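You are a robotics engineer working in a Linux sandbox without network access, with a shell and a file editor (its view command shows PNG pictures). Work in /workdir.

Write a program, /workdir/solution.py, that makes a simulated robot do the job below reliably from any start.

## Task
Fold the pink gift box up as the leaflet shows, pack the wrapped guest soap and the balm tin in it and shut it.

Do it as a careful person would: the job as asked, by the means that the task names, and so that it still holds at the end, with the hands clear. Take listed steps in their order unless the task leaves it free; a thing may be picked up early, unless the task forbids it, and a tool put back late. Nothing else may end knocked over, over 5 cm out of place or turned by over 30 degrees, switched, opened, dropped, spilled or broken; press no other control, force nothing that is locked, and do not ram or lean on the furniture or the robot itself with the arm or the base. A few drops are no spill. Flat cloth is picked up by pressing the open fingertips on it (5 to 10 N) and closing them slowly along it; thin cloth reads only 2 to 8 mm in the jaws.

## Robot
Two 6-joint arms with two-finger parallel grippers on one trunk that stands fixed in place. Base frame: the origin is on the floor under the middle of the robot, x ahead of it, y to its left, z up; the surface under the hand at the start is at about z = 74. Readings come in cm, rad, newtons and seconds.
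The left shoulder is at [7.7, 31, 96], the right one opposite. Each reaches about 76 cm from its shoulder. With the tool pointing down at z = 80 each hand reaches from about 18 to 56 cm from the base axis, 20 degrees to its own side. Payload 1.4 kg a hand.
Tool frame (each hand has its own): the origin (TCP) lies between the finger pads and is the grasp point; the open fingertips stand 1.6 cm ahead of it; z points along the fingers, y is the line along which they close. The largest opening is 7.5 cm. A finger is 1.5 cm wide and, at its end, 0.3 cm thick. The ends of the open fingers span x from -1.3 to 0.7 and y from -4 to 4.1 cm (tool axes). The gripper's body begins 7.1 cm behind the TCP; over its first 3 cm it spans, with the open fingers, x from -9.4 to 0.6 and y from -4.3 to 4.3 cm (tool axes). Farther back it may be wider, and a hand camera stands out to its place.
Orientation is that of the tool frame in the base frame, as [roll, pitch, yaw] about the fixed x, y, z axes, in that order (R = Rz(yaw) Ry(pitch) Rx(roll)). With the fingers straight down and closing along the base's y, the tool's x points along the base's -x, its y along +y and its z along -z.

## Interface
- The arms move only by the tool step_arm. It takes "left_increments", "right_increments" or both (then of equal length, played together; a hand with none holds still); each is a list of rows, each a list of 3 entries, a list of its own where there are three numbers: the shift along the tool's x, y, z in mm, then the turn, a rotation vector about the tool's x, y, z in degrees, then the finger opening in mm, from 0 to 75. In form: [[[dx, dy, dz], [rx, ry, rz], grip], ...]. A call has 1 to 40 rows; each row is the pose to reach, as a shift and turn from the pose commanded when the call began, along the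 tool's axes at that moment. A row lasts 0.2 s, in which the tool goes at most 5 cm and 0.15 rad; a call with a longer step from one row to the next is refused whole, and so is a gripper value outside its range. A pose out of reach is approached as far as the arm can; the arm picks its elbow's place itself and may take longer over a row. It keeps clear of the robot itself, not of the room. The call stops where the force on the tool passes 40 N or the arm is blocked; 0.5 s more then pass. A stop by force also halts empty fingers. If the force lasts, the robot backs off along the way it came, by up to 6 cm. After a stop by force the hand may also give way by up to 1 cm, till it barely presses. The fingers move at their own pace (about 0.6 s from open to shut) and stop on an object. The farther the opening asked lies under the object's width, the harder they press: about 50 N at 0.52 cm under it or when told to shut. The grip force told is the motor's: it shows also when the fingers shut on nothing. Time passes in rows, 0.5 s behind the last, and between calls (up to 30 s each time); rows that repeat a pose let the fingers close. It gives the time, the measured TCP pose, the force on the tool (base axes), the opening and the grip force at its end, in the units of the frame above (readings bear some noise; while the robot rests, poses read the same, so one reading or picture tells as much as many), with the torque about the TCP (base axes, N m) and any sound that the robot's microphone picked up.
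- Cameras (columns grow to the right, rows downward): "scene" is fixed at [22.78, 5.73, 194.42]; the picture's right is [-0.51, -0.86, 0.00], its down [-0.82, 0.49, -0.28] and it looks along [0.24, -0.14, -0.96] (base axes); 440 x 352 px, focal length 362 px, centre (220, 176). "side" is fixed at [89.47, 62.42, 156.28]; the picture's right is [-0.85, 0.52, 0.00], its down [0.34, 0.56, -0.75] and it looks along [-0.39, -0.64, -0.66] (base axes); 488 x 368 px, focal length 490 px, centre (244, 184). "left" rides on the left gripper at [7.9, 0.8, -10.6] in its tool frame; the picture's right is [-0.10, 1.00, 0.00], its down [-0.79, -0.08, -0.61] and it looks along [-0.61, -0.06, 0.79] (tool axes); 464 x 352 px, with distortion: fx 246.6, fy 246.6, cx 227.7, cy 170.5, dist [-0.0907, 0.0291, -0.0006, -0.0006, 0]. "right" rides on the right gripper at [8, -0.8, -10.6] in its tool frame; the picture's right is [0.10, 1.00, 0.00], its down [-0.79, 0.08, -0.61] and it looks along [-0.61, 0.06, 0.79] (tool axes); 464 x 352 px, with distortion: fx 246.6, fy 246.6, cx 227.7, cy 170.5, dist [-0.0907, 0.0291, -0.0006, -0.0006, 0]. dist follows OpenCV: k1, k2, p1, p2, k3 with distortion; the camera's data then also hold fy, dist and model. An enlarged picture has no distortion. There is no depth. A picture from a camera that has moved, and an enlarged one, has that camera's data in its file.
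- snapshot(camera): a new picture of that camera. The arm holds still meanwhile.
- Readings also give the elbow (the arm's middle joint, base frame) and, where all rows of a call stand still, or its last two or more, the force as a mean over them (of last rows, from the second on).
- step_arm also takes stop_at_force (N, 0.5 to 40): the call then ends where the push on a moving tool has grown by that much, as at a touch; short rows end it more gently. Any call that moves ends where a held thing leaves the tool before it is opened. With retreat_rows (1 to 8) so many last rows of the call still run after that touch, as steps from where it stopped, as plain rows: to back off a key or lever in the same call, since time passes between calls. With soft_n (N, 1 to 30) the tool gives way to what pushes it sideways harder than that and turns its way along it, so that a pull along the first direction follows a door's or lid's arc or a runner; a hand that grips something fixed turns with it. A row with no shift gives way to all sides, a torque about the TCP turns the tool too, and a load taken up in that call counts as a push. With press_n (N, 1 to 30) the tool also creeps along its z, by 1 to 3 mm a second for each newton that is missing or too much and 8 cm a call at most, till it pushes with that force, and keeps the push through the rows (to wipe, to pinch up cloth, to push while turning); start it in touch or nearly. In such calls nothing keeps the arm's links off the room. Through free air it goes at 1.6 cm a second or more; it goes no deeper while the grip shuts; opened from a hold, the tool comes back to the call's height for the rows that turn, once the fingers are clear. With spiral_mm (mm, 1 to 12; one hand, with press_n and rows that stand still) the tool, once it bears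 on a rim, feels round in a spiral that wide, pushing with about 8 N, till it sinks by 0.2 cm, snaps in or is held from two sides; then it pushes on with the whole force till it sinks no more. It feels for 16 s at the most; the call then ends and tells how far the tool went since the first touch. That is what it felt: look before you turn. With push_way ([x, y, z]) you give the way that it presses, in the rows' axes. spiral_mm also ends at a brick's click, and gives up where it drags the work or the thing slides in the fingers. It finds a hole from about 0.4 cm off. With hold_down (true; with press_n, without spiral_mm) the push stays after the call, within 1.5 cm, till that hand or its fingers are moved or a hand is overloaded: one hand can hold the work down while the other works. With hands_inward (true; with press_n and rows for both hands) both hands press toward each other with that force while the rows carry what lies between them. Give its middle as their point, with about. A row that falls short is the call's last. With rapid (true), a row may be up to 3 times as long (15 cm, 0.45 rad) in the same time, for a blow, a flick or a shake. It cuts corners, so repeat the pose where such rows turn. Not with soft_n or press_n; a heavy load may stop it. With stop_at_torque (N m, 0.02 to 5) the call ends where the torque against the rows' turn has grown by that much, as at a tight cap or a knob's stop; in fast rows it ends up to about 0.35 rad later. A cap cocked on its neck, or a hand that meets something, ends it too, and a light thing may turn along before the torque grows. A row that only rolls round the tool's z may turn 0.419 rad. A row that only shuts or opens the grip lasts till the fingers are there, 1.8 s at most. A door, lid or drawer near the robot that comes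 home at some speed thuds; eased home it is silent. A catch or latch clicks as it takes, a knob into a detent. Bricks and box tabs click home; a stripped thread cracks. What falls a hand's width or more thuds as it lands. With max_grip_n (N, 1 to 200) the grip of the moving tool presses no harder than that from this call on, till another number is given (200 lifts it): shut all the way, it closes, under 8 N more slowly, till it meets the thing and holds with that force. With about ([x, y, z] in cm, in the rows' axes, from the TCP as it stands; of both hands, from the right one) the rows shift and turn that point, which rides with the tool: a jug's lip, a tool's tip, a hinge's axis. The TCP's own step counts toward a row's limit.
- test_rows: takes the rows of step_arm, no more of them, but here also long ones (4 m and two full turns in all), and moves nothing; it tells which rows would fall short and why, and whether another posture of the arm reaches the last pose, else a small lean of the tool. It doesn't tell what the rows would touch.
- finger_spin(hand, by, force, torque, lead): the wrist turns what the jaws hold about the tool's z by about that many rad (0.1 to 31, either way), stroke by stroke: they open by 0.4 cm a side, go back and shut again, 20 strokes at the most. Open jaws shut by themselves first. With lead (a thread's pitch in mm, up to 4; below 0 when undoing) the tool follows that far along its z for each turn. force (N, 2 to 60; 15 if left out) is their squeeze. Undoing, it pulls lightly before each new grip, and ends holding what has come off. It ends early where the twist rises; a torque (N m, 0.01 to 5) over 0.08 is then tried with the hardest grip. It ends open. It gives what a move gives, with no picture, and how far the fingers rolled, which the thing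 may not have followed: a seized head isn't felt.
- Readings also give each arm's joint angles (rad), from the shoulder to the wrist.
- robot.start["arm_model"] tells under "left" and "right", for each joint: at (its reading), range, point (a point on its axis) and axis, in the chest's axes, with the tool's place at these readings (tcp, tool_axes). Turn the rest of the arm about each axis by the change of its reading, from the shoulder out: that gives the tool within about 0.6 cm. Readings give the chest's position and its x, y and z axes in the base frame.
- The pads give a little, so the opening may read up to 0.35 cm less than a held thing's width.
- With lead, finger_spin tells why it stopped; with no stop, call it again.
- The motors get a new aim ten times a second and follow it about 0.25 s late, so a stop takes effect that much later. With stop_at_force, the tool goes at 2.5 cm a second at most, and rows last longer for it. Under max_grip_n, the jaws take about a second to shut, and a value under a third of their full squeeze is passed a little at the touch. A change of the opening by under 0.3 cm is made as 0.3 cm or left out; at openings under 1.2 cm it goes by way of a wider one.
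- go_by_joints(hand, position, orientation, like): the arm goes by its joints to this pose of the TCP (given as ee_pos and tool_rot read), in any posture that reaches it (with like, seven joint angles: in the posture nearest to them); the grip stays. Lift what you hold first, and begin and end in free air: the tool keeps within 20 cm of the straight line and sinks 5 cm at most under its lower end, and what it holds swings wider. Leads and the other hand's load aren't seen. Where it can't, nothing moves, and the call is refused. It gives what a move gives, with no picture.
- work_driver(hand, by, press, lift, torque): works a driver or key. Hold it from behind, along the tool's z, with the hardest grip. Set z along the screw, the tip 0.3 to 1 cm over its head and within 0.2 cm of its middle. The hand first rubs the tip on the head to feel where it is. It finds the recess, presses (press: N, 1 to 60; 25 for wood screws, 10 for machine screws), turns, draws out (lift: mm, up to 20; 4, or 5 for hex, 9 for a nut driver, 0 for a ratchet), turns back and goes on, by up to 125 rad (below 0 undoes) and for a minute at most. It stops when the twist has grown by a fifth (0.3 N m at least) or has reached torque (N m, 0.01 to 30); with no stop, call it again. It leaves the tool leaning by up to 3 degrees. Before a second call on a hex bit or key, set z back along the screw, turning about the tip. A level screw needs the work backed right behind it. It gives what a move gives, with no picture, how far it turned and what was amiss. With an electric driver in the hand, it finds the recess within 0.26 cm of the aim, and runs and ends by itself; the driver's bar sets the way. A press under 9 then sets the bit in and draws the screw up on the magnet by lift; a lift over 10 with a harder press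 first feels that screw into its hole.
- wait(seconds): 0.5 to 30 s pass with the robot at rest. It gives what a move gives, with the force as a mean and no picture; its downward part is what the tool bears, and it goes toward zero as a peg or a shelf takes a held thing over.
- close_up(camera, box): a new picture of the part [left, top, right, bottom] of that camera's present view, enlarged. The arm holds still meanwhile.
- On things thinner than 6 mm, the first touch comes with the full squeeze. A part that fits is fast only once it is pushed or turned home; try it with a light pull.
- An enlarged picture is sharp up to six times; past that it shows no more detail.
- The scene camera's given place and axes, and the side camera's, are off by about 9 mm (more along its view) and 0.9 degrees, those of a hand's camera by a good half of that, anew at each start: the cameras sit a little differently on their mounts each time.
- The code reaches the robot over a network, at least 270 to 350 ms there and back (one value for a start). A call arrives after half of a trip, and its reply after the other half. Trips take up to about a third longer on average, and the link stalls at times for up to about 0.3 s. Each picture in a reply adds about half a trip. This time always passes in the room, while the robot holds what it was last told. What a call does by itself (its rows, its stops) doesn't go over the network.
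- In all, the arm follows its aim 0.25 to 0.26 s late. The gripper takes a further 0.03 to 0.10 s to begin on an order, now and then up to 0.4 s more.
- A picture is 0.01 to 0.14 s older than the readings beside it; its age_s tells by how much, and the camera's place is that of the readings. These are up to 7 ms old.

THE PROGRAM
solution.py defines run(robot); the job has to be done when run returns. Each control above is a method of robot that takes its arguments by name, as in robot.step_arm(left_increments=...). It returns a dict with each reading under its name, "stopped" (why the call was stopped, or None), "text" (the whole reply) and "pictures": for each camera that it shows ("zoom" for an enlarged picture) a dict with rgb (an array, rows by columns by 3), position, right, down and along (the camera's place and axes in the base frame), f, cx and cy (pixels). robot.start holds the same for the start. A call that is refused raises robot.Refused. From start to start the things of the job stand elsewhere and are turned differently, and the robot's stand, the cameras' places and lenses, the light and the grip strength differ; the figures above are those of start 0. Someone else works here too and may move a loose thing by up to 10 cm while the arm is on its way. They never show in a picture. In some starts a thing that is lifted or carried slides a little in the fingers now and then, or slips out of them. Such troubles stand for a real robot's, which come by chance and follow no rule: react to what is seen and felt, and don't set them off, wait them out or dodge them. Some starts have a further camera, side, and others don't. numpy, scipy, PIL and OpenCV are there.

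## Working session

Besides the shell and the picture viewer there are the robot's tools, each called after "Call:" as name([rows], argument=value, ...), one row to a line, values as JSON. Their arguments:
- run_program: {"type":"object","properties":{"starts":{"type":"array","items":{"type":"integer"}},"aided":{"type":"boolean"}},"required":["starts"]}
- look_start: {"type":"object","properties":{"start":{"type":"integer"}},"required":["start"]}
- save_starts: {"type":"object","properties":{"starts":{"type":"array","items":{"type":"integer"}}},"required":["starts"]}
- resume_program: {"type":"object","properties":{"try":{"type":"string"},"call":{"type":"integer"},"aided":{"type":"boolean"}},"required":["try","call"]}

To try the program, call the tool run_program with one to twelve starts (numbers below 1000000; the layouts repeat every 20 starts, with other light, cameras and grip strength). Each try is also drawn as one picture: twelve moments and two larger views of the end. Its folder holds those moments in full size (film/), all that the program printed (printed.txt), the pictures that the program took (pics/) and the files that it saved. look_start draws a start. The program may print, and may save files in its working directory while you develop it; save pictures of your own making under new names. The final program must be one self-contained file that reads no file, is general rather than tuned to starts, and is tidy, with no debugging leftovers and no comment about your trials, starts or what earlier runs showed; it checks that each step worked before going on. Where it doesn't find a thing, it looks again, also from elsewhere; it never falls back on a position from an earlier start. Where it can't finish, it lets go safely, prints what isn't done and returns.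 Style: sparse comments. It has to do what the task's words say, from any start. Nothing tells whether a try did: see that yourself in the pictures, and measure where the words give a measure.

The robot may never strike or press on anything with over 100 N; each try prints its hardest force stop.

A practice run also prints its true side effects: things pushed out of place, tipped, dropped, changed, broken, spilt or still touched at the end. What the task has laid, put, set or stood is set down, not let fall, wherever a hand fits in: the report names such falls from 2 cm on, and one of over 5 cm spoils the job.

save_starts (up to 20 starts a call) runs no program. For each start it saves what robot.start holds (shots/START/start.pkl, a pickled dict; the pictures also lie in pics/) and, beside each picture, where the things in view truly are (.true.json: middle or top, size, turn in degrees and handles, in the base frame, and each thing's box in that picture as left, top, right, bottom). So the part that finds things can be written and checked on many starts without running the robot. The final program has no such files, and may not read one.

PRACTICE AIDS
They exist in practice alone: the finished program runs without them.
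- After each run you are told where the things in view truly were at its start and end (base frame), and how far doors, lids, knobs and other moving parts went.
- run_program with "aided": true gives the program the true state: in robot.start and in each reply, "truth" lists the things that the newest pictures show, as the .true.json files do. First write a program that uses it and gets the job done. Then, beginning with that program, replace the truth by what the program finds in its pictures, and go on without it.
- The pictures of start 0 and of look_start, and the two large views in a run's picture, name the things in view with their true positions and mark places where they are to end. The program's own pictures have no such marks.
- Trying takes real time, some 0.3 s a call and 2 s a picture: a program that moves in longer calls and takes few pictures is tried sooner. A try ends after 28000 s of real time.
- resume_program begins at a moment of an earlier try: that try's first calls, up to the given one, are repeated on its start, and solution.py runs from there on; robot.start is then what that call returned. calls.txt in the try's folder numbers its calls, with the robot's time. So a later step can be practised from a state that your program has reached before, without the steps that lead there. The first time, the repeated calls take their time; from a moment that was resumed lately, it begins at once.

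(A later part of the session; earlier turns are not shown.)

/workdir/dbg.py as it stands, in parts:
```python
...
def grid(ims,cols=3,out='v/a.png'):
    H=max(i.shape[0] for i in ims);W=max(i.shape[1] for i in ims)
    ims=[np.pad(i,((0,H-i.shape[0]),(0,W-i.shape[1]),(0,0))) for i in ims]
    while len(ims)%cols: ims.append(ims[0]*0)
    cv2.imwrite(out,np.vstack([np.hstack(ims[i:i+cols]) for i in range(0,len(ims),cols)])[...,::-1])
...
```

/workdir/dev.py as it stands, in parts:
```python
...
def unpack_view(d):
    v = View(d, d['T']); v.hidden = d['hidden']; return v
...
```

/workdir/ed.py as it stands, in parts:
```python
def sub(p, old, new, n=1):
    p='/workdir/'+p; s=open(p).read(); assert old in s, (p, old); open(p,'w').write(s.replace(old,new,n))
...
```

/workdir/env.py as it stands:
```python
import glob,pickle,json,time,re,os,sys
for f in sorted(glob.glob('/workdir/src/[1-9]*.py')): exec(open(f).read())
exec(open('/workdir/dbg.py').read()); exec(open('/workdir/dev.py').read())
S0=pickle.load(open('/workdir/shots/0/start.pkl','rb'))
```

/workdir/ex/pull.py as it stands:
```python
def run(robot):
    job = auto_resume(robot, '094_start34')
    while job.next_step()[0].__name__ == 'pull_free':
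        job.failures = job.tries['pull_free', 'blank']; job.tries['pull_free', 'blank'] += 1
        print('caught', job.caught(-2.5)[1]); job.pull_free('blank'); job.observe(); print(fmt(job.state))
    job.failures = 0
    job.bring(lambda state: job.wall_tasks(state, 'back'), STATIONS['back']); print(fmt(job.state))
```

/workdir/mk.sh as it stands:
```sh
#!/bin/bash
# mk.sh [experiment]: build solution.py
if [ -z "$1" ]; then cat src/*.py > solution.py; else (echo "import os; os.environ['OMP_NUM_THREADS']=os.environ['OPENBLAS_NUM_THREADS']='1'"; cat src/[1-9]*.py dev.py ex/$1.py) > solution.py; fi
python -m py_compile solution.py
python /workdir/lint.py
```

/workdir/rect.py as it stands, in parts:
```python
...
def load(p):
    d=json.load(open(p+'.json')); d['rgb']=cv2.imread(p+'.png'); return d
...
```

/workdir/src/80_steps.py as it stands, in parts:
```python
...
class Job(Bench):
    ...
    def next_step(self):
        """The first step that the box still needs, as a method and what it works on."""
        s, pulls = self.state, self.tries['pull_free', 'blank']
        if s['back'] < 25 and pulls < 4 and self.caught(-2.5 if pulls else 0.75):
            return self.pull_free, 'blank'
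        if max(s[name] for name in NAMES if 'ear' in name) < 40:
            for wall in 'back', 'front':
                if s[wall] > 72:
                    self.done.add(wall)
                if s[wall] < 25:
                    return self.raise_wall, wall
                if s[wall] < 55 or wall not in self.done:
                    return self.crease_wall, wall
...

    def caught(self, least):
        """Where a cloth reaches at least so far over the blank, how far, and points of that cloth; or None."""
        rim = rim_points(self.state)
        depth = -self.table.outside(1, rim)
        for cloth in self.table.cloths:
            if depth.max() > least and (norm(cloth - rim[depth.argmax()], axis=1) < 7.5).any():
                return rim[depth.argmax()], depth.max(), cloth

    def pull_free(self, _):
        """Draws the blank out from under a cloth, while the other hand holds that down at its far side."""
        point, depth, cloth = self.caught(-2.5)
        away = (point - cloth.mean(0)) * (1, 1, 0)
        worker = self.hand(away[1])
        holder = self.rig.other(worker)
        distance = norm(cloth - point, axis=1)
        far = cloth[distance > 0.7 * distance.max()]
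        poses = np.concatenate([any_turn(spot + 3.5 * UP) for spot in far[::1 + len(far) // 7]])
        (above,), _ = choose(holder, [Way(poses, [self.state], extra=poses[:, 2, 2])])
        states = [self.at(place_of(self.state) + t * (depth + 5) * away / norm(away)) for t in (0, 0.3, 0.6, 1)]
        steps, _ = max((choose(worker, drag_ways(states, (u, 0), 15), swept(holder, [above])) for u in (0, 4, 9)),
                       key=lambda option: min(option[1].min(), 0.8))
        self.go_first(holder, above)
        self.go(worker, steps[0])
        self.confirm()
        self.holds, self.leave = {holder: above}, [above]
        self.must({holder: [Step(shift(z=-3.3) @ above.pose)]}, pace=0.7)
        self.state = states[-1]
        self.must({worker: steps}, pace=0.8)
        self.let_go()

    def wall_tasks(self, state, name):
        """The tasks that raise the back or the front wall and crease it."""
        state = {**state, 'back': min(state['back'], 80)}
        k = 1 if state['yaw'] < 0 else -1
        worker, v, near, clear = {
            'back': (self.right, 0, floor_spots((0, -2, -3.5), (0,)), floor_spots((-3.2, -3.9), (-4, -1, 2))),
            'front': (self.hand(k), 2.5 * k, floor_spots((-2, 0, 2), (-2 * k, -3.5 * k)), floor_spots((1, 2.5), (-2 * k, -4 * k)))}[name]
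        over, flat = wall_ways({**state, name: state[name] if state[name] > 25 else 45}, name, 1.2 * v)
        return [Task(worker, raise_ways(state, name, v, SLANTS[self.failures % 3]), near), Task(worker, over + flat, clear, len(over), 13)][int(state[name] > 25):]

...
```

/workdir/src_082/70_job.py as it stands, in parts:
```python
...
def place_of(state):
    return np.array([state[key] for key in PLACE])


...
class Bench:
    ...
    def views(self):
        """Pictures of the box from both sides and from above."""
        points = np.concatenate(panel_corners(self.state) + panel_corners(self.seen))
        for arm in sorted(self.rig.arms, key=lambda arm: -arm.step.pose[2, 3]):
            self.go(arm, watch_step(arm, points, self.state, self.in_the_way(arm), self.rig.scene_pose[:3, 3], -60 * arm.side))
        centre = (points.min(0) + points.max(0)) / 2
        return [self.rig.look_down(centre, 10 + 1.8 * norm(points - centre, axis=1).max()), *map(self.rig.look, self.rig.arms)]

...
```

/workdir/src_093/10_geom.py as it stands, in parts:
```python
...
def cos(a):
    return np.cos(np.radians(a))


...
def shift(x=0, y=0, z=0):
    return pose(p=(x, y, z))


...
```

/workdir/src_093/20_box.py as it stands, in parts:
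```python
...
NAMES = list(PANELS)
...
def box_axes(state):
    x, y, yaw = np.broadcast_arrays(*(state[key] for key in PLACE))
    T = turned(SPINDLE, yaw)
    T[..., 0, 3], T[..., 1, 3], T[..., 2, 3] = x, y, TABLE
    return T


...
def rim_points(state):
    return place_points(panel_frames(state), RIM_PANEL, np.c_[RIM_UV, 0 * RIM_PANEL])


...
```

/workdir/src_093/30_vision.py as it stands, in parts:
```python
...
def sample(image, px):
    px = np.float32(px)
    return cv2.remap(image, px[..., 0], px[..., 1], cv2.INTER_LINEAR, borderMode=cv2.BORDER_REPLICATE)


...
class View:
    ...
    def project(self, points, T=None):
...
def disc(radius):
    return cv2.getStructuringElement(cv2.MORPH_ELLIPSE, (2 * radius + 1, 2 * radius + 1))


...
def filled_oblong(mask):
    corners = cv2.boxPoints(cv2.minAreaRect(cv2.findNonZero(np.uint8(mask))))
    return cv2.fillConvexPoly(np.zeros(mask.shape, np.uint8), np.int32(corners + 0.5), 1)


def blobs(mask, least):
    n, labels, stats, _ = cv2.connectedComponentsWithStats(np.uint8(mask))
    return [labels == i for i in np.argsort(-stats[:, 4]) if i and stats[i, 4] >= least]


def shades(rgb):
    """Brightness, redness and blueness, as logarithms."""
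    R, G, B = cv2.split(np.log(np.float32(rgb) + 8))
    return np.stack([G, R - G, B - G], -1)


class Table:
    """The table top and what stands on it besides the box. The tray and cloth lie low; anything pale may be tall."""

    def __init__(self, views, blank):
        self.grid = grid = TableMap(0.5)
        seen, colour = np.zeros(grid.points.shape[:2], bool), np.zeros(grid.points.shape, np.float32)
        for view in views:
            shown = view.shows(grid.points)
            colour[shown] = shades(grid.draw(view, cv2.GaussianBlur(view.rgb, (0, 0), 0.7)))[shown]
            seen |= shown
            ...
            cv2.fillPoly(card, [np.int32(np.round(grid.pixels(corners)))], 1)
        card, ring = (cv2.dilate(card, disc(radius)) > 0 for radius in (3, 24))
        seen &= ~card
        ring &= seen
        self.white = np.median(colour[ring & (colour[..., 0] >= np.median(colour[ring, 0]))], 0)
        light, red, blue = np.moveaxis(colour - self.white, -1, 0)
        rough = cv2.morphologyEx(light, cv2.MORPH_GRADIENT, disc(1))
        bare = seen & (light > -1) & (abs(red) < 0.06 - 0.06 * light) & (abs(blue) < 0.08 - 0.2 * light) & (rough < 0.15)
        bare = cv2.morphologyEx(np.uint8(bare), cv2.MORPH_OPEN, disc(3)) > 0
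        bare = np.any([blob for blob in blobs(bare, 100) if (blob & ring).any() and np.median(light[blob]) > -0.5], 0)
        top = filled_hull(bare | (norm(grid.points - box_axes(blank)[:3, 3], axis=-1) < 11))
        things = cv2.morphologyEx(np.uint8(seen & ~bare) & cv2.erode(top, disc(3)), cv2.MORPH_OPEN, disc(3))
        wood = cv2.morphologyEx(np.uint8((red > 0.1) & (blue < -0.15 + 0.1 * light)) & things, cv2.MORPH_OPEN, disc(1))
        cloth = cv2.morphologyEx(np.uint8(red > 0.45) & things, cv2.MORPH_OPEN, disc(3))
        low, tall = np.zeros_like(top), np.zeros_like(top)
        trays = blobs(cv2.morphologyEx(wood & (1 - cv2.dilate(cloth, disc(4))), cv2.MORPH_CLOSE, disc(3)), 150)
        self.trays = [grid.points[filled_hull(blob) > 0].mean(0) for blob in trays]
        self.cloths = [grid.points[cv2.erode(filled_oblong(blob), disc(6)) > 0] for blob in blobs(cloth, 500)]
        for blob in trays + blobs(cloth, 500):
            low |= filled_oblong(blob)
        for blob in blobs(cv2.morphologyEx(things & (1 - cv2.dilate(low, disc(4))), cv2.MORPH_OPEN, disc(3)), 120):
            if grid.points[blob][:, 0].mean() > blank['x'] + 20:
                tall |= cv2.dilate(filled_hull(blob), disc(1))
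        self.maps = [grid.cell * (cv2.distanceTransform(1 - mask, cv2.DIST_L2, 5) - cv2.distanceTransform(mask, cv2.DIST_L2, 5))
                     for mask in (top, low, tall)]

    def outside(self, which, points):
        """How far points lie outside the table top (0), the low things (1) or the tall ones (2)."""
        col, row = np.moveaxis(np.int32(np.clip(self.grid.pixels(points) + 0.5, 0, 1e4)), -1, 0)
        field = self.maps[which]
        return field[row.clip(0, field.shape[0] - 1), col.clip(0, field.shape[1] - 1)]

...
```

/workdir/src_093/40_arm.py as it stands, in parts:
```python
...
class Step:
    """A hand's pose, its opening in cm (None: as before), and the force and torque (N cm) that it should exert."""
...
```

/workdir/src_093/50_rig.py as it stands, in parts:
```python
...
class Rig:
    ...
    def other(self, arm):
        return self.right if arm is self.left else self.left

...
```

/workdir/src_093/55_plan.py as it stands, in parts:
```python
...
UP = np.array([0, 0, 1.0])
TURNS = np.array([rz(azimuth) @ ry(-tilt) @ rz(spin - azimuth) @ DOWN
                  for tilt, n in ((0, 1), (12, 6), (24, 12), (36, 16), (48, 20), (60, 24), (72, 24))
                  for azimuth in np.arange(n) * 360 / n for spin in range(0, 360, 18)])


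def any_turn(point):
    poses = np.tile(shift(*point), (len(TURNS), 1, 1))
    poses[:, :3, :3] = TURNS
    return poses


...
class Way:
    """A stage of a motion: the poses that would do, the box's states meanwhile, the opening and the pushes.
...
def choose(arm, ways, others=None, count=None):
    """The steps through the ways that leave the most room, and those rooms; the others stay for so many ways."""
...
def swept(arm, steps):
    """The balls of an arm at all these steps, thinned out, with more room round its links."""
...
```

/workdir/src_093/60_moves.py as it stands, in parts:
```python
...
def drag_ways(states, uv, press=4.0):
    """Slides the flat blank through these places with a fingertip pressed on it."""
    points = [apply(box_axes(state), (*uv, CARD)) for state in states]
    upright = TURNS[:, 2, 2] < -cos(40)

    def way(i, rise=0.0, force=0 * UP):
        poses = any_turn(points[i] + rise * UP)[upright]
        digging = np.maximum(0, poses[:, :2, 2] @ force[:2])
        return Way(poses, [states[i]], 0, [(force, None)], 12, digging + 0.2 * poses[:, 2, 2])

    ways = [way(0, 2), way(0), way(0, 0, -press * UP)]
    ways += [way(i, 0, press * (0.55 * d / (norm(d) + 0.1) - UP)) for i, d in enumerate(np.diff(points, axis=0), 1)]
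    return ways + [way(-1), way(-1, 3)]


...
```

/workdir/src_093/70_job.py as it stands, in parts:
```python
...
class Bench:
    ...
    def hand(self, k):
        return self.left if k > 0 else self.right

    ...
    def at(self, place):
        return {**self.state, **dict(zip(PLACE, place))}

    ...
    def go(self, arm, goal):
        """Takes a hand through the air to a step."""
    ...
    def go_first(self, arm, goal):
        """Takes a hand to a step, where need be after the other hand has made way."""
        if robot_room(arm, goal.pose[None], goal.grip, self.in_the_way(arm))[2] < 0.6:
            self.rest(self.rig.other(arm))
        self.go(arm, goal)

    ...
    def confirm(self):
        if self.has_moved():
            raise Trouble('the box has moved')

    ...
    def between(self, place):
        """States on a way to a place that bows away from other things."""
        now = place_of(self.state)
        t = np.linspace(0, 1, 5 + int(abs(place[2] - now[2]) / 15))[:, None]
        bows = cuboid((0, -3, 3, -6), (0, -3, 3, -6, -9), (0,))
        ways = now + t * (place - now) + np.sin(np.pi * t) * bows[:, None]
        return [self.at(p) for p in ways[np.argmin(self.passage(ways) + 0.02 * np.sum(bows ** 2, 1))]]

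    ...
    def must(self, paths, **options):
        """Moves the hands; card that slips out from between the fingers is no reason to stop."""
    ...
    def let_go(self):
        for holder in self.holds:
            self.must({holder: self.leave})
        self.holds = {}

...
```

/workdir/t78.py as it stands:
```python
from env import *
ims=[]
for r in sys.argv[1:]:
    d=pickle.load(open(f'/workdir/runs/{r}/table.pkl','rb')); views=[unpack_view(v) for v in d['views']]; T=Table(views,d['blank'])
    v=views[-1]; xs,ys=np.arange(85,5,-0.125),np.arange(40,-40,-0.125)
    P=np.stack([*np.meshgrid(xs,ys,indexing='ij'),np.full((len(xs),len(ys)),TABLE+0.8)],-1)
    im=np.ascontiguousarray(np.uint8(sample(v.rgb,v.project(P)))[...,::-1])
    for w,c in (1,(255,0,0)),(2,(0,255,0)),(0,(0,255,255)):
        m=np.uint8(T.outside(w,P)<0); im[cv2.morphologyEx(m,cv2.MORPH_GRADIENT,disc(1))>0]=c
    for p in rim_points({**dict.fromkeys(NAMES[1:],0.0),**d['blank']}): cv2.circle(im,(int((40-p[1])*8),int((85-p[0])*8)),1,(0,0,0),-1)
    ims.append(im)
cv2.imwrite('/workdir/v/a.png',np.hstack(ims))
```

View /workdir/v/a.png

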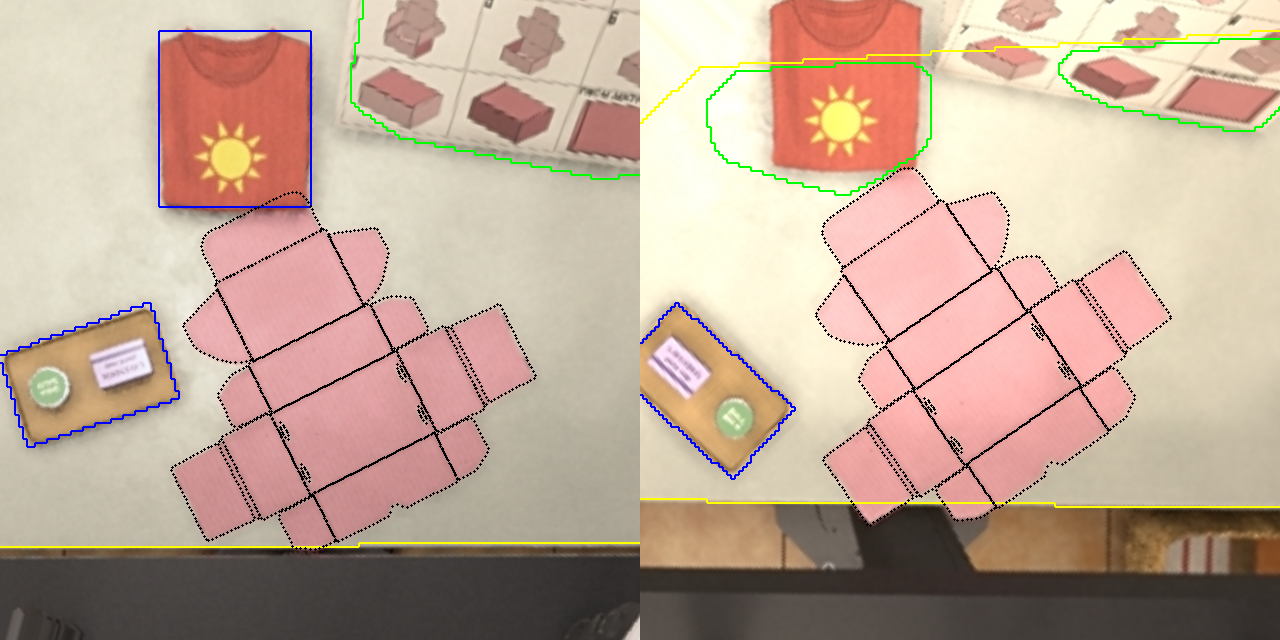

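```bash
cd /workdir && grep -n "def rim_points" -A6 src/*.py | head -12; python - <<'EOF'
from ed import *
p='src/80_steps.py'
sub(p, """        s, pulls = self.state, self.tries['pull_free', 'blank']
        if s['back'] < 25 and pulls < 4 and self.caught(-2.5 if pulls else 0.75):
""", """        s = self.state
        if s['back'] < 25 and self.tries['pull_free', 'blank'] < 2 and self.table.outside(CLOTH, rim_points(s)).min() < -0.75:
""")
between(p, "    def caught(self, least):", "    def wall_tasks(", '''    def pull_free(self, _):
        """Draws the blank out from under a cloth, whose edge the other hand pushes back a little."""
        rim = rim_points(self.state)
        depth = -self.table.outside(CLOTH, rim)
        middle = rim[depth > 0].mean(0)
        away = (box_axes(self.state)[:3, 3] - middle) * (1, 1, 0)
        away /= norm(away)
        worker = self.hand(away[1])
        fender = self.rig.other(worker)
        poses = any_turn(middle + (2 - self.table.outside(CLOTH, middle)) * away + 0.8 * UP)[STEEP]
        (beside,), _ = choose(fender, [Way(poses, [self.state])])
        above, against = (Step(shift(*move) @ beside.pose, 0) for move in (3 * UP, -min(depth.max() + 2.7, 5.5) * away))
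        states = [self.at(place_of(self.state) + t * (depth.max() + 4) * away) for t in (0, 0.3, 0.6, 1)]
        steps, _ = max((choose(worker, drag_ways(states, (u, 0), 15), swept(fender, [above, against])) for u in (0, 4, 9)),
                       key=lambda option: min(option[1].min(), 0.8))
        self.go_first(fender, above)
        self.go(worker, steps[0])
        self.confirm()
        self.holds, self.leave = {fender: against}, [beside, above]
        self.must({worker: steps[1:3]}, pace=0.8)
        self.must({fender: [beside, beside, against]}, pace=0.5, hold=2)
        self.state = states[-1]
        self.must({worker: steps[3:]}, pace=0.8)
        self.let_go()

''')
p='src/60_moves.py'
sub(p, """    upright = TURNS[:, 2, 2] < -cos(40)

""", "\n")
sub(p, "any_turn(points[i] + rise * UP)[upright]", "any_turn(points[i] + rise * UP)[STEEP]")
sub('src/55_plan.py', "for spin in range(0, 360, 18)])\n", "for spin in range(0, 360, 18)])\nSTEEP = TURNS[:, 2, 2] < -cos(40)\n")
p='src/30_vision.py'
sub(p, "class Table:\n", "TOP, LOW, TALL, CLOTH = range(4)\n\n\nclass Table:\n")
sub(p, "        low, tall = np.zeros_like(top), np.zeros_like(top)\n", "        low, tall, cloths = np.zeros((3, *top.shape), np.uint8)\n")
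sub(p, """        self.cloths = [grid.points[cv2.erode(filled_oblong(blob), disc(6)) > 0] for blob in blobs(cloth, 500)]
        for blob in trays + blobs(cloth, 500):
            low |= filled_oblong(blob)
""", """        for blob in blobs(cloth, 500):
            cloths |= filled_oblong(blob)
        for blob in trays + blobs(cloths, 0):
            low |= filled_oblong(blob)
""")
sub(p, "for mask in (top, low, tall)]", "for mask in (top, low, tall, cloths)]")
sub(p, '"""How far points lie outside the table top (0), the low things (1) or the tall ones (2)."""', '"""How far points lie outside the table top, the low things, the tall ones or the cloth."""')
import re
for f in ('src/30_vision.py','src/70_job.py','src/35_track.py','src/50_rig.py','src/55_plan.py','src/80_steps.py'):
    s=open(f).read(); t=re.sub(r'outside\(([012]), ', lambda m:'outside(%s, '%('TOP','LOW','TALL')[int(m[1])], s); open(f,'w').write(t)
EOF
sed -i 's/for blob in trays + blobs(cloths, 0):/for blob in trays + blobs(cloth, 500):/' src/30_vision.py
grep -n "outside(" src/*.py | cut -c1-150; grep -n "table" dev.py | cut -c1-200
```

```text
src/20_box.py:111:def rim_points(state):
src/20_box.py-112-    return place_points(panel_frames(state), RIM_PANEL, np.c_[RIM_UV, 0 * RIM_PANEL])
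src/20_box.py-113-
src/20_box.py-114-
src/20_box.py-115-def half_planes(outline):
src/20_box.py-116-    hull = cv2.convexHull(np.float32(outline[:, :2]))[:, 0].astype(float)
src/20_box.py-117-    t = np.roll(hull, -1, 0) - hull
src/30_vision.py:276:    def outside(self, which, points):
src/30_vision.py:286:        near = np.minimum(self.outside(LOW, points), self.outside(TALL, points)) < 1.5
src/30_vision.py:291:        height, beside = points[..., 2] - TABLE, self.outside(LOW, points) + slack
src/30_vision.py:293:        return np.minimum(low, 0.93 * self.outside(TALL, points) + 0.37 * height)
src/70_job.py:137:                       block_gap(points, BEAM).min(1) / 2, (1 - self.table.outside(TOP, floor).max(1)) / 3], 0)
src/70_job.py:168:        overhang = np.maximum(0, 2 + self.table.outside(TOP, tracks).max(0))
src/80_steps.py:27:        if s['back'] < 25 and self.tries['pull_free', 'blank'] < 2 and self.table.outside(CLOTH, rim_points(s)).min() < -0.75:
src/80_steps.py:97:        depth = -self.table.outside(CLOTH, rim)
src/80_steps.py:103:        poses = any_turn(middle + (2 - self.table.outside(CLOTH, middle)) * away + 0.8 * UP)[STEEP]
46:    d = dict(o.__dict__); d.pop('robot', None); d.pop('rig', None); d.pop('table', None); return d
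138:    rig.stopped = ''; d = pickle.load(open(sorted(glob.glob('/workdir/runs/*_' + path.split('/')[0].split('_')[-1] + '/table.pkl'))[-1], 'rb')); table = Table([unpack_view(v) for v in d['views']],
143:    def Tab(views, blank): pickle.dump(dict(views=[pack_view(v) for v in views], blank=blank), open('table.pkl', 'wb')); return T0(views, blank)
144:    globals()['Table'] = Tab; blank, table = survey(rig); globals()['Table'] = T0
146:    job = (cls or Dev)(rig, blank, table); job.ck(); return job
```

```bash
cd /workdir && export OMP_NUM_THREADS=1 OPENBLAS_NUM_THREADS=1 && sed -i "s/print('caught', job.caught(-2.5)\[1\]); //" ex/pull.py && ./mk.sh pull && timeout 40 python mock.py 094_start34/ck_0049.pkl 10 2>&1 | tail -5; head -c 600 /tmp/mock/log.txt
```

```text
# pull_free blank 
  => x=26.4 y=-5.9 [n61 t10]
# raise_wall back drag [  39.  -15. -100.] 
  => x=32.0 y=-21.0 yaw=-15.6 [n71 t18]
drag [  39.  -15. -100.] 
  => x=34.0 yaw=-57.8 [n80 t25]
drag [  39.  -15. -100.] 
  => x=39.0 y=-15.0 yaw=-100.0 [n89 t32]
room [1.1 2.  2.  2.5] [1.  3.3 1.6 1.2] 45 45 45 45 45 45 45 45 45 45 45 45 45 45 45 45 45 45 45 45 45 45 45 45 45 lag0.0 
  => back=45 [n124 t65]
# crease_wall back room [1.2 2.2 2.  0.5] [1.3 4.2 1.7 0.9] 141 141 141 141 141 141 141 141 lag0.0 141 lag0.0 150/-6 150/-6 150/-6 150/-6 150/-6 150/-6 150/-6 lag0.0 88 88 88 88 88 88 88 88 lag0.
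```

Call:
resume_program(try="094_start34", call=49, aided=true)

```text
start 34: the program ran to its end; ended at 258 s after 64 calls; force stops 0; side effects: none; picture: runs/096_start34/film.png
truly, at the start (base frame, cm): pink gift box middle [32.6, -4.4, 74.2], turned -64.0 degrees; wrapped guest soap middle [40.0, 24.5, 75.4], turned 108.0 degrees; pink gift box inside top [33.0, -4.3, 74.3], turned -64.0 degrees; balm tin middle [37.1, 33.4, 75.3], turned 108.0 degrees; pink gift box front wall middle [24.5, -8.4, 74.2], turned to 0.0 degrees (shut 90.0, open 0.0); pink gift box left front ear middle [19.7, 1.5, 74.1], turned to 0.0 degrees (shut 90.0, open 0.0); pink gift box left outer wall middle [27.2, 6.5, 74.2], turned to 0.0 degrees (shut 90.0, open 0.0); pink gift box left wall top middle [25.5, 9.9, 74.2], turned to 0.0 degrees (shut 90.0, open 0.0); pink gift box back wall middle [40.7, -0.4, 74.2], turned to 0.1 degrees (shut 90.0, open 0.0); pink gift box left back ear middle [35.7, 9.4, 74.2], turned to -0.0 degrees (shut 90.0, open 0.0); pink gift box right front ear middle [29.5, -18.3, 74.2], turned to -0.0 degrees (shut 90.0, open 0.0); pink gift box left inner wall middle [23.9, 13.2, 74.2], turned to 0.0 degrees (shut 90.0, open 0.0); pink gift box right outer wall middle [38.1, -15.4, 74.2], turned to -0.0 degrees (shut 90.0, open 0.0); bamboo tray middle [38.7, 28.5, 74.6], turned 108.0 degrees; pink gift box right back ear middle [45.5, -10.3, 74.2], turned to -0.0 degrees (shut 90.0, open 0.0); pink gift box right wall top middle [39.7, -18.8, 74.2], turned to 0.0 degrees (shut 90.0, open 0.0)
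truly, at the end (base frame, cm): pink gift box middle [35.2, -13.9, 74.2], turned -176.0 degrees; wrapped guest soap middle [40.0, 24.5, 75.4], turned 108.0 degrees; pink gift box inside top [35.3, -14.3, 74.3], turned -176.0 degrees; balm tin middle [37.1, 33.4, 75.3], turned 108.0 degrees; pink gift box right lid wing middle [26.2, -32.5, 74.2], turned to 0.2 degrees (shut 90.0, open 0.0); pink gift box tuck flap middle [37.0, -40.3, 74.2], turned to 0.2 degrees (shut 90.0, open 0.0); pink gift box lid middle [36.4, -31.8, 74.2], turned to 0.0 degrees (shut 90.0, open 0.0); pink gift box right back ear middle [24.8, -23.5, 74.2], turned to 0.4 degrees (shut 90.0, open 0.0); pink gift box right front ear middle [23.7, -5.7, 74.2], turned to 0.3 degrees (shut 90.0, open 0.0); pink gift box back wall middle [35.8, -22.9, 74.2], turned to -0.0 degrees (shut 90.0, open 0.0); pink gift box front wall middle [34.6, -4.9, 74.2], turned to 0.0 degrees (shut 90.0, open 0.0); pink gift box left lid wing middle [46.6, -31.1, 74.2], turned to 0.3 degrees (shut 90.0, open 0.0); pink gift box right outer wall middle [23.0, -14.7, 74.2], turned to 0.0 degrees (shut 90.0, open 0.0); pink gift box right wall top middle [19.3, -14.9, 74.2], turned to -0.0 degrees (shut 90.0, open 0.0); pink gift box right inner wall middle [15.6, -15.2, 74.2], turned to 0.1 degrees (shut 90.0, open 0.0); pink gift box left back ear middle [46.8, -22.1, 74.2], turned to 0.3 degrees (shut 90.0, open 0.0)
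truly, parts that move: pink gift box front wall turns from 90 (shut) to 0 (open) degrees: 0 at the start, 0 to 0.2 on the way, 0 at the end; pink gift box left front ear turns from 90 (shut) to 0 (open) degrees: 0 at the start, 0 to 0.3 on the way, 0.1 at the end; pink gift box left outer wall turns from 90 (shut) to 0 (open) degrees: 0 at the start, 0 to 0.2 on the way, 0 at the end; pink gift box left wall top turns from 90 (shut) to 0 (open) degrees: 0 at the start, 0 to 0.2 on the way, 0.2 at the end; pink gift box back wall turns from 90 (shut) to 0 (open) degrees: 0.1 at the start, 0 to 0.2 on the way, -0 at the end; pink gift box left back ear turns from 90 (shut) to 0 (open) degrees: -0 at the start, -0 to 0.3 on the way, 0.3 at the end; pink gift box right front ear turns from 90 (shut) to 0 (open) degrees: -0 at the start, -0 to 0.3 on the way, 0.3 at the end; pink gift box left inner wall turns from 90 (shut) to 0 (open) degrees: 0 at the start, 0 to 0 on the way, 0 at the end
x=27.8 y=-5.1 yaw=27.4
x=34.7 y=-13.6 yaw=-86.1
```

View /workdir/runs/096_start34/film.png

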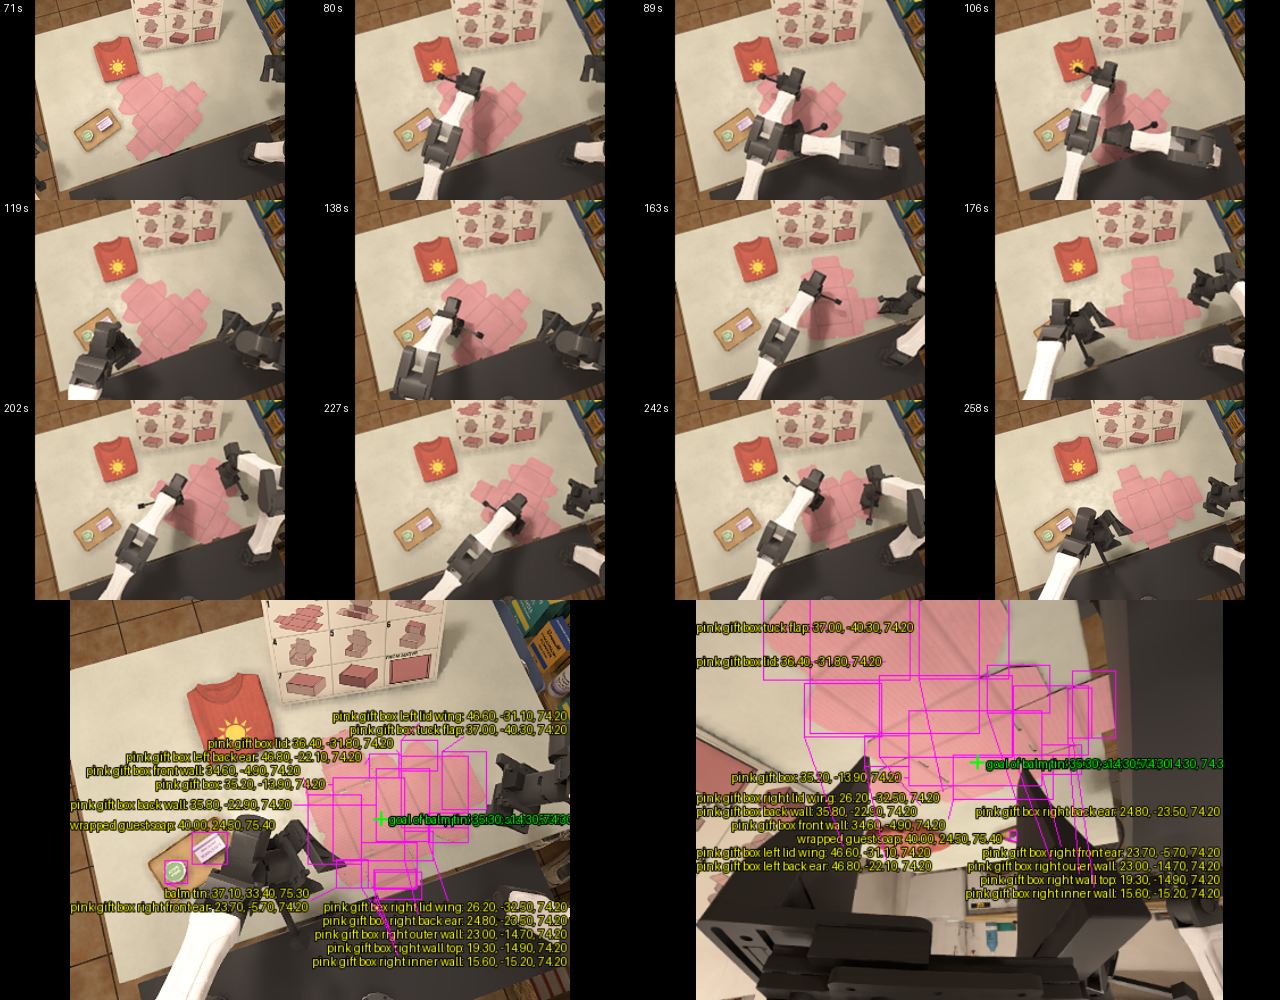

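```bash
cd /workdir && export OMP_NUM_THREADS=1 && cat > t79.py <<'EOF'
from env import *
import glob
seen=set()
for f in sorted(glob.glob('/workdir/runs/0[89]*/table.pkl'))[::-1]:
    n=int(f.split('start')[1].split('/')[0])
    if n in seen: continue
    seen.add(n)
    d=pickle.load(open(f,'rb')); T=Table([unpack_view(v) for v in d['views']],d['blank'])
    rim=rim_points({**dict.fromkeys(NAMES[1:],0.0),**d['blank']})
    print(n%20,n,'cloth area',(T.maps[CLOTH]<0).sum()//4,'gap %.1f'%min(99,T.outside(CLOTH,rim).min()),'tall %.1f'%min(99,T.outside(TALL,rim).min()),'trays',len(T.trays))
EOF
python t79.py | sort -n
```

```text
0 0 cloth area 407 gap 2.0 tall 14.4 trays 1
1 1 cloth area 407 gap 1.0 tall 7.3 trays 1
2 2 cloth area 429 gap -0.5 tall 7.0 trays 1
2 22 cloth area 418 gap 1.0 tall 8.1 trays 1
3 3 cloth area 407 gap 3.0 tall 10.2 trays 1
4 24 cloth area 387 gap 8.8 tall 13.6 trays 1
4 4 cloth area 407 gap 8.8 tall 13.6 trays 1
5 25 cloth area 396 gap 11.0 tall 8.8 trays 1
5 5 cloth area 407 gap 11.0 tall 8.5 trays 1
6 26 cloth area 405 gap 9.7 tall 10.3 trays 1
6 6 cloth area 416 gap 9.3 tall 10.0 trays 1
7 7 cloth area 407 gap 6.5 tall 9.0 trays 1
8 8 cloth area 418 gap 3.2 tall 15.0 trays 1
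9 29 cloth area 396 gap 4.9 tall 7.3 trays 1
9 9 cloth area 408 gap 5.1 tall 6.4 trays 1
10 10 cloth area 407 gap 2.5 tall 13.0 trays 1
11 11 cloth area 407 gap 2.1 tall 11.7 trays 1
12 12 cloth area 407 gap 12.2 tall 8.5 trays 1
13 13 cloth area 407 gap 5.4 tall 11.5 trays 2
13 33 cloth area 418 gap 5.1 tall 11.4 trays 1
14 14 cloth area 427 gap -2.0 tall 11.4 trays 1
14 34 cloth area 418 gap -2.0 tall 12.0 trays 1
15 15 cloth area 304 gap 8.6 tall 10.4 trays 1
16 16 cloth area 434 gap -1.0 tall 13.5 trays 1
16 36 cloth area 0 gap 99.0 tall 0.5 trays 1
17 17 cloth area 407 gap 0.7 tall 10.9 trays 1
18 38 cloth area 407 gap 12.0 tall 12.0 trays 1
19 39 cloth area 396 gap 6.8 tall 9.8 trays 1
```

```bash
cd /workdir && export OMP_NUM_THREADS=1 && sed -n '1,/^class TableMap/p' src/30_vision.py | head -80; cat > t80.py <<'EOF'
from env import *
for r in sys.argv[1:]:
    d=pickle.load(open(f'/workdir/runs/{r}/table.pkl','rb')); views=[unpack_view(v) for v in d['views']]; T=Table(views,d['blank'])
    v=views[-1]
    for name,p in ('tee',(66,20,75)),('tee',(66,8,75)),('tee',(74,20,75)),('left',(70,28,74)),('mid',(50,-25,74)):
        px=v.project(np.array([p],float)); c=sample(cv2.GaussianBlur(v.rgb,(0,0),1),px)[0]
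        print(r,name,c.round(),(shades(c.reshape(1,1,3))[0,0]-T.white).round(2))
EOF
python t80.py 094_start36
```

```text
# ---------------------------------------------------------------- pictures

def sample(image, px):
    px = np.float32(px)
    return cv2.remap(image, px[..., 0], px[..., 1], cv2.INTER_LINEAR, borderMode=cv2.BORDER_REPLICATE)


def camera_pose(picture):
    R = np.array([picture['right'], picture['down'], picture['along']]).T
    return pose(Rotation.from_matrix(R).as_matrix(), picture['position'])


def unclipped(rgb):
    """The picture with overexposed card made red again, and the pixels too bright to tell card from table."""
    rgb = np.float32(rgb)
    R, G, B = cv2.split(cv2.GaussianBlur(rgb, (0, 0), 0.8) + 0.1)
    cast = np.median(np.r_[(B / G)[(R > 1.25 * G) & (R < 2 * G) & (B > 0.85 * G) & (R > 80)], 1])
    pale = (R > 250) & (G > 185) & (B > np.minimum((cast - 0.04) * G, 249))
    if min(np.mean(pale & (G < 210)), np.mean(pale & (G > 210) & (G < 242))) < 0.004:
        return rgb, np.zeros_like(pale)
    rgb[pale, 0] = np.minimum(1.4 * G, 255 + 4 * (252 - G).clip(0))[pale]
    return rgb, (R > 250) & (G > 241)


class View:
    """A picture with its camera's pose T, its pinkness and the parts that the robot hides."""

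    def __init__(self, picture, T):
        self.rgb, self.T = picture['rgb'], T
        self.h, self.w = self.rgb.shape[:2]
        self.f, self.dist = picture['f'], picture.get('dist')
        self.centre = np.array([picture['cx'], picture['cy']]) - 0.5
        self.mended, self.glare = unclipped(self.rgb)
        R, G, B = cv2.split(cv2.GaussianBlur(self.mended, (0, 0), 0.8) + 8)
        gate = np.clip((np.log(B / G) + 0.3) / 0.15, 0, 1) * np.clip((0.95 - np.log(R / G)) / 0.2, 0, 1)
        self.pink = np.maximum(R + B - 2 * G, 0) * gate
        self.card = (np.log(R / G) > 0.2) & (gate > 0.5) & (R > B) & (self.pink > 15)
        self.hidden = np.zeros((self.h, self.w), np.uint8)

    def depth(self, points):
        return (points - self.T[:3, 3]) @ self.T[:3, 2]

    def project(self, points, T=None):
        T = self.T if T is None else T
        Q = (points - T[:3, 3]) @ T[:3, :3]
        x, y = (Q[..., i] / np.maximum(Q[..., 2], 0.5) for i in (0, 1))
        if self.dist is not None:
            k1, k2, p1, p2 = self.dist[:4]
            r2 = np.minimum(x * x + y * y, 2.5)
            k = 1 + k1 * r2 + k2 * r2 * r2
            x, y = (x * k + 2 * p1 * x * y + p2 * (r2 + 2 * x * x),
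                    y * k + 2 * p2 * x * y + p1 * (r2 + 2 * y * y))
        return np.stack([x, y], -1) * self.f + self.centre

    def shows(self, points, border=3):
        px = self.project(points)
        ok = (self.depth(points) > 3) & (px > border).all(-1) & (px < np.array([self.w, self.h]) - border - 1).all(-1)
        ok[ok] = self.hidden[px[ok][:, 1].astype(int), px[ok][:, 0].astype(int)] == 0
        return ok

    def on_plane(self, px, z):
        xy = (np.asarray(px, float).reshape(-1, 2) - self.centre) / self.f
        if self.dist is not None:
            xy = cv2.undistortPoints(xy[:, None], np.eye(3), np.array(self.dist))[:, 0]
        rays = np.c_[xy, np.ones(len(xy))] @ self.T[:3, :3].T
        return self.T[:3, 3] + rays * ((z - self.T[2, 3]) / rays[:, 2])[:, None]

    def hide(self, hulls, grow=4):
        for points in hulls:
            points = points[self.depth(points) > 1.5]
            if len(points) > 2:
                hull = cv2.convexHull(np.clip(self.project(points), -5000, 5000).astype(np.int32))
                cv2.fillConvexPoly(self.hidden, hull, 1)
                cv2.polylines(self.hidden, [hull], True, 1, 2 * grow)


class TableMap:
094_start36 tee [[228 114  93]] [-0.71  0.62 -0.07]
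094_start36 tee [[236 118  96]] [-0.67  0.62 -0.07]
094_start36 tee [[228 114  94]] [-0.71  0.62 -0.06]
094_start36 left [[255 255 239]] [ 0.06 -0.04  0.06]
094_start36 mid [[238 225 198]] [-0.06  0.01 -0.  ]
```

```bash
cd /workdir && export OMP_NUM_THREADS=1 && python - <<'EOF'
from ed import *
sub('src/30_vision.py', """        bare = cv2.morphologyEx(np.uint8(bare), cv2.MORPH_OPEN, disc(3)) > 0
""", """        bare |= seen & (colour[..., 0] > np.log(256)) & (abs(blue) < 0.25) & (rough < 0.15)
        bare = cv2.morphologyEx(np.uint8(bare), cv2.MORPH_OPEN, disc(3)) > 0
""")
EOF
python t79.py | sort -n | tr '\n' ';' ; python t78.py 094_start36 091_start15
```

```text
0 0 cloth area 407 gap 2.0 tall 14.4 trays 1;1 1 cloth area 407 gap 1.0 tall 7.3 trays 1;2 2 cloth area 429 gap -0.5 tall 7.0 trays 1;2 22 cloth area 418 gap 1.0 tall 8.1 trays 1;3 3 cloth area 407 gap 3.0 tall 10.2 trays 1;4 24 cloth area 387 gap 8.8 tall 13.6 trays 1;4 4 cloth area 407 gap 8.8 tall 13.6 trays 1;5 25 cloth area 396 gap 11.0 tall 8.8 trays 1;5 5 cloth area 407 gap 11.0 tall 8.5 trays 1;6 26 cloth area 405 gap 9.7 tall 10.3 trays 1;6 6 cloth area 416 gap 9.3 tall 10.0 trays 1;7 7 cloth area 407 gap 6.5 tall 9.0 trays 1;8 8 cloth area 418 gap 3.2 tall 15.0 trays 1;9 29 cloth area 396 gap 4.9 tall 7.3 trays 1;9 9 cloth area 408 gap 5.1 tall 6.4 trays 1;10 10 cloth area 407 gap 2.5 tall 13.0 trays 1;11 11 cloth area 407 gap 2.1 tall 11.7 trays 1;12 12 cloth area 407 gap 12.2 tall 8.5 trays 1;13 13 cloth area 407 gap 5.4 tall 11.5 trays 2;13 33 cloth area 418 gap 5.1 tall 11.4 trays 1;14 14 cloth area 427 gap -2.0 tall 11.4 trays 1;14 34 cloth area 418 gap -2.0 tall 12.0 trays 1;15 15 cloth area 304 gap 8.6 tall 10.4 trays 1;16 16 cloth area 434 gap -1.0 tall 13.5 trays 1;16 36 cloth area 306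 gap -0.5 tall 13.6 trays 1;17 17 cloth area 407 gap 0.7 tall 10.9 trays 1;18 38 cloth area 407 gap 12.0 tall 12.0 trays 1;19 39 cloth area 396 gap 6.8 tall 9.8 trays 1;
```

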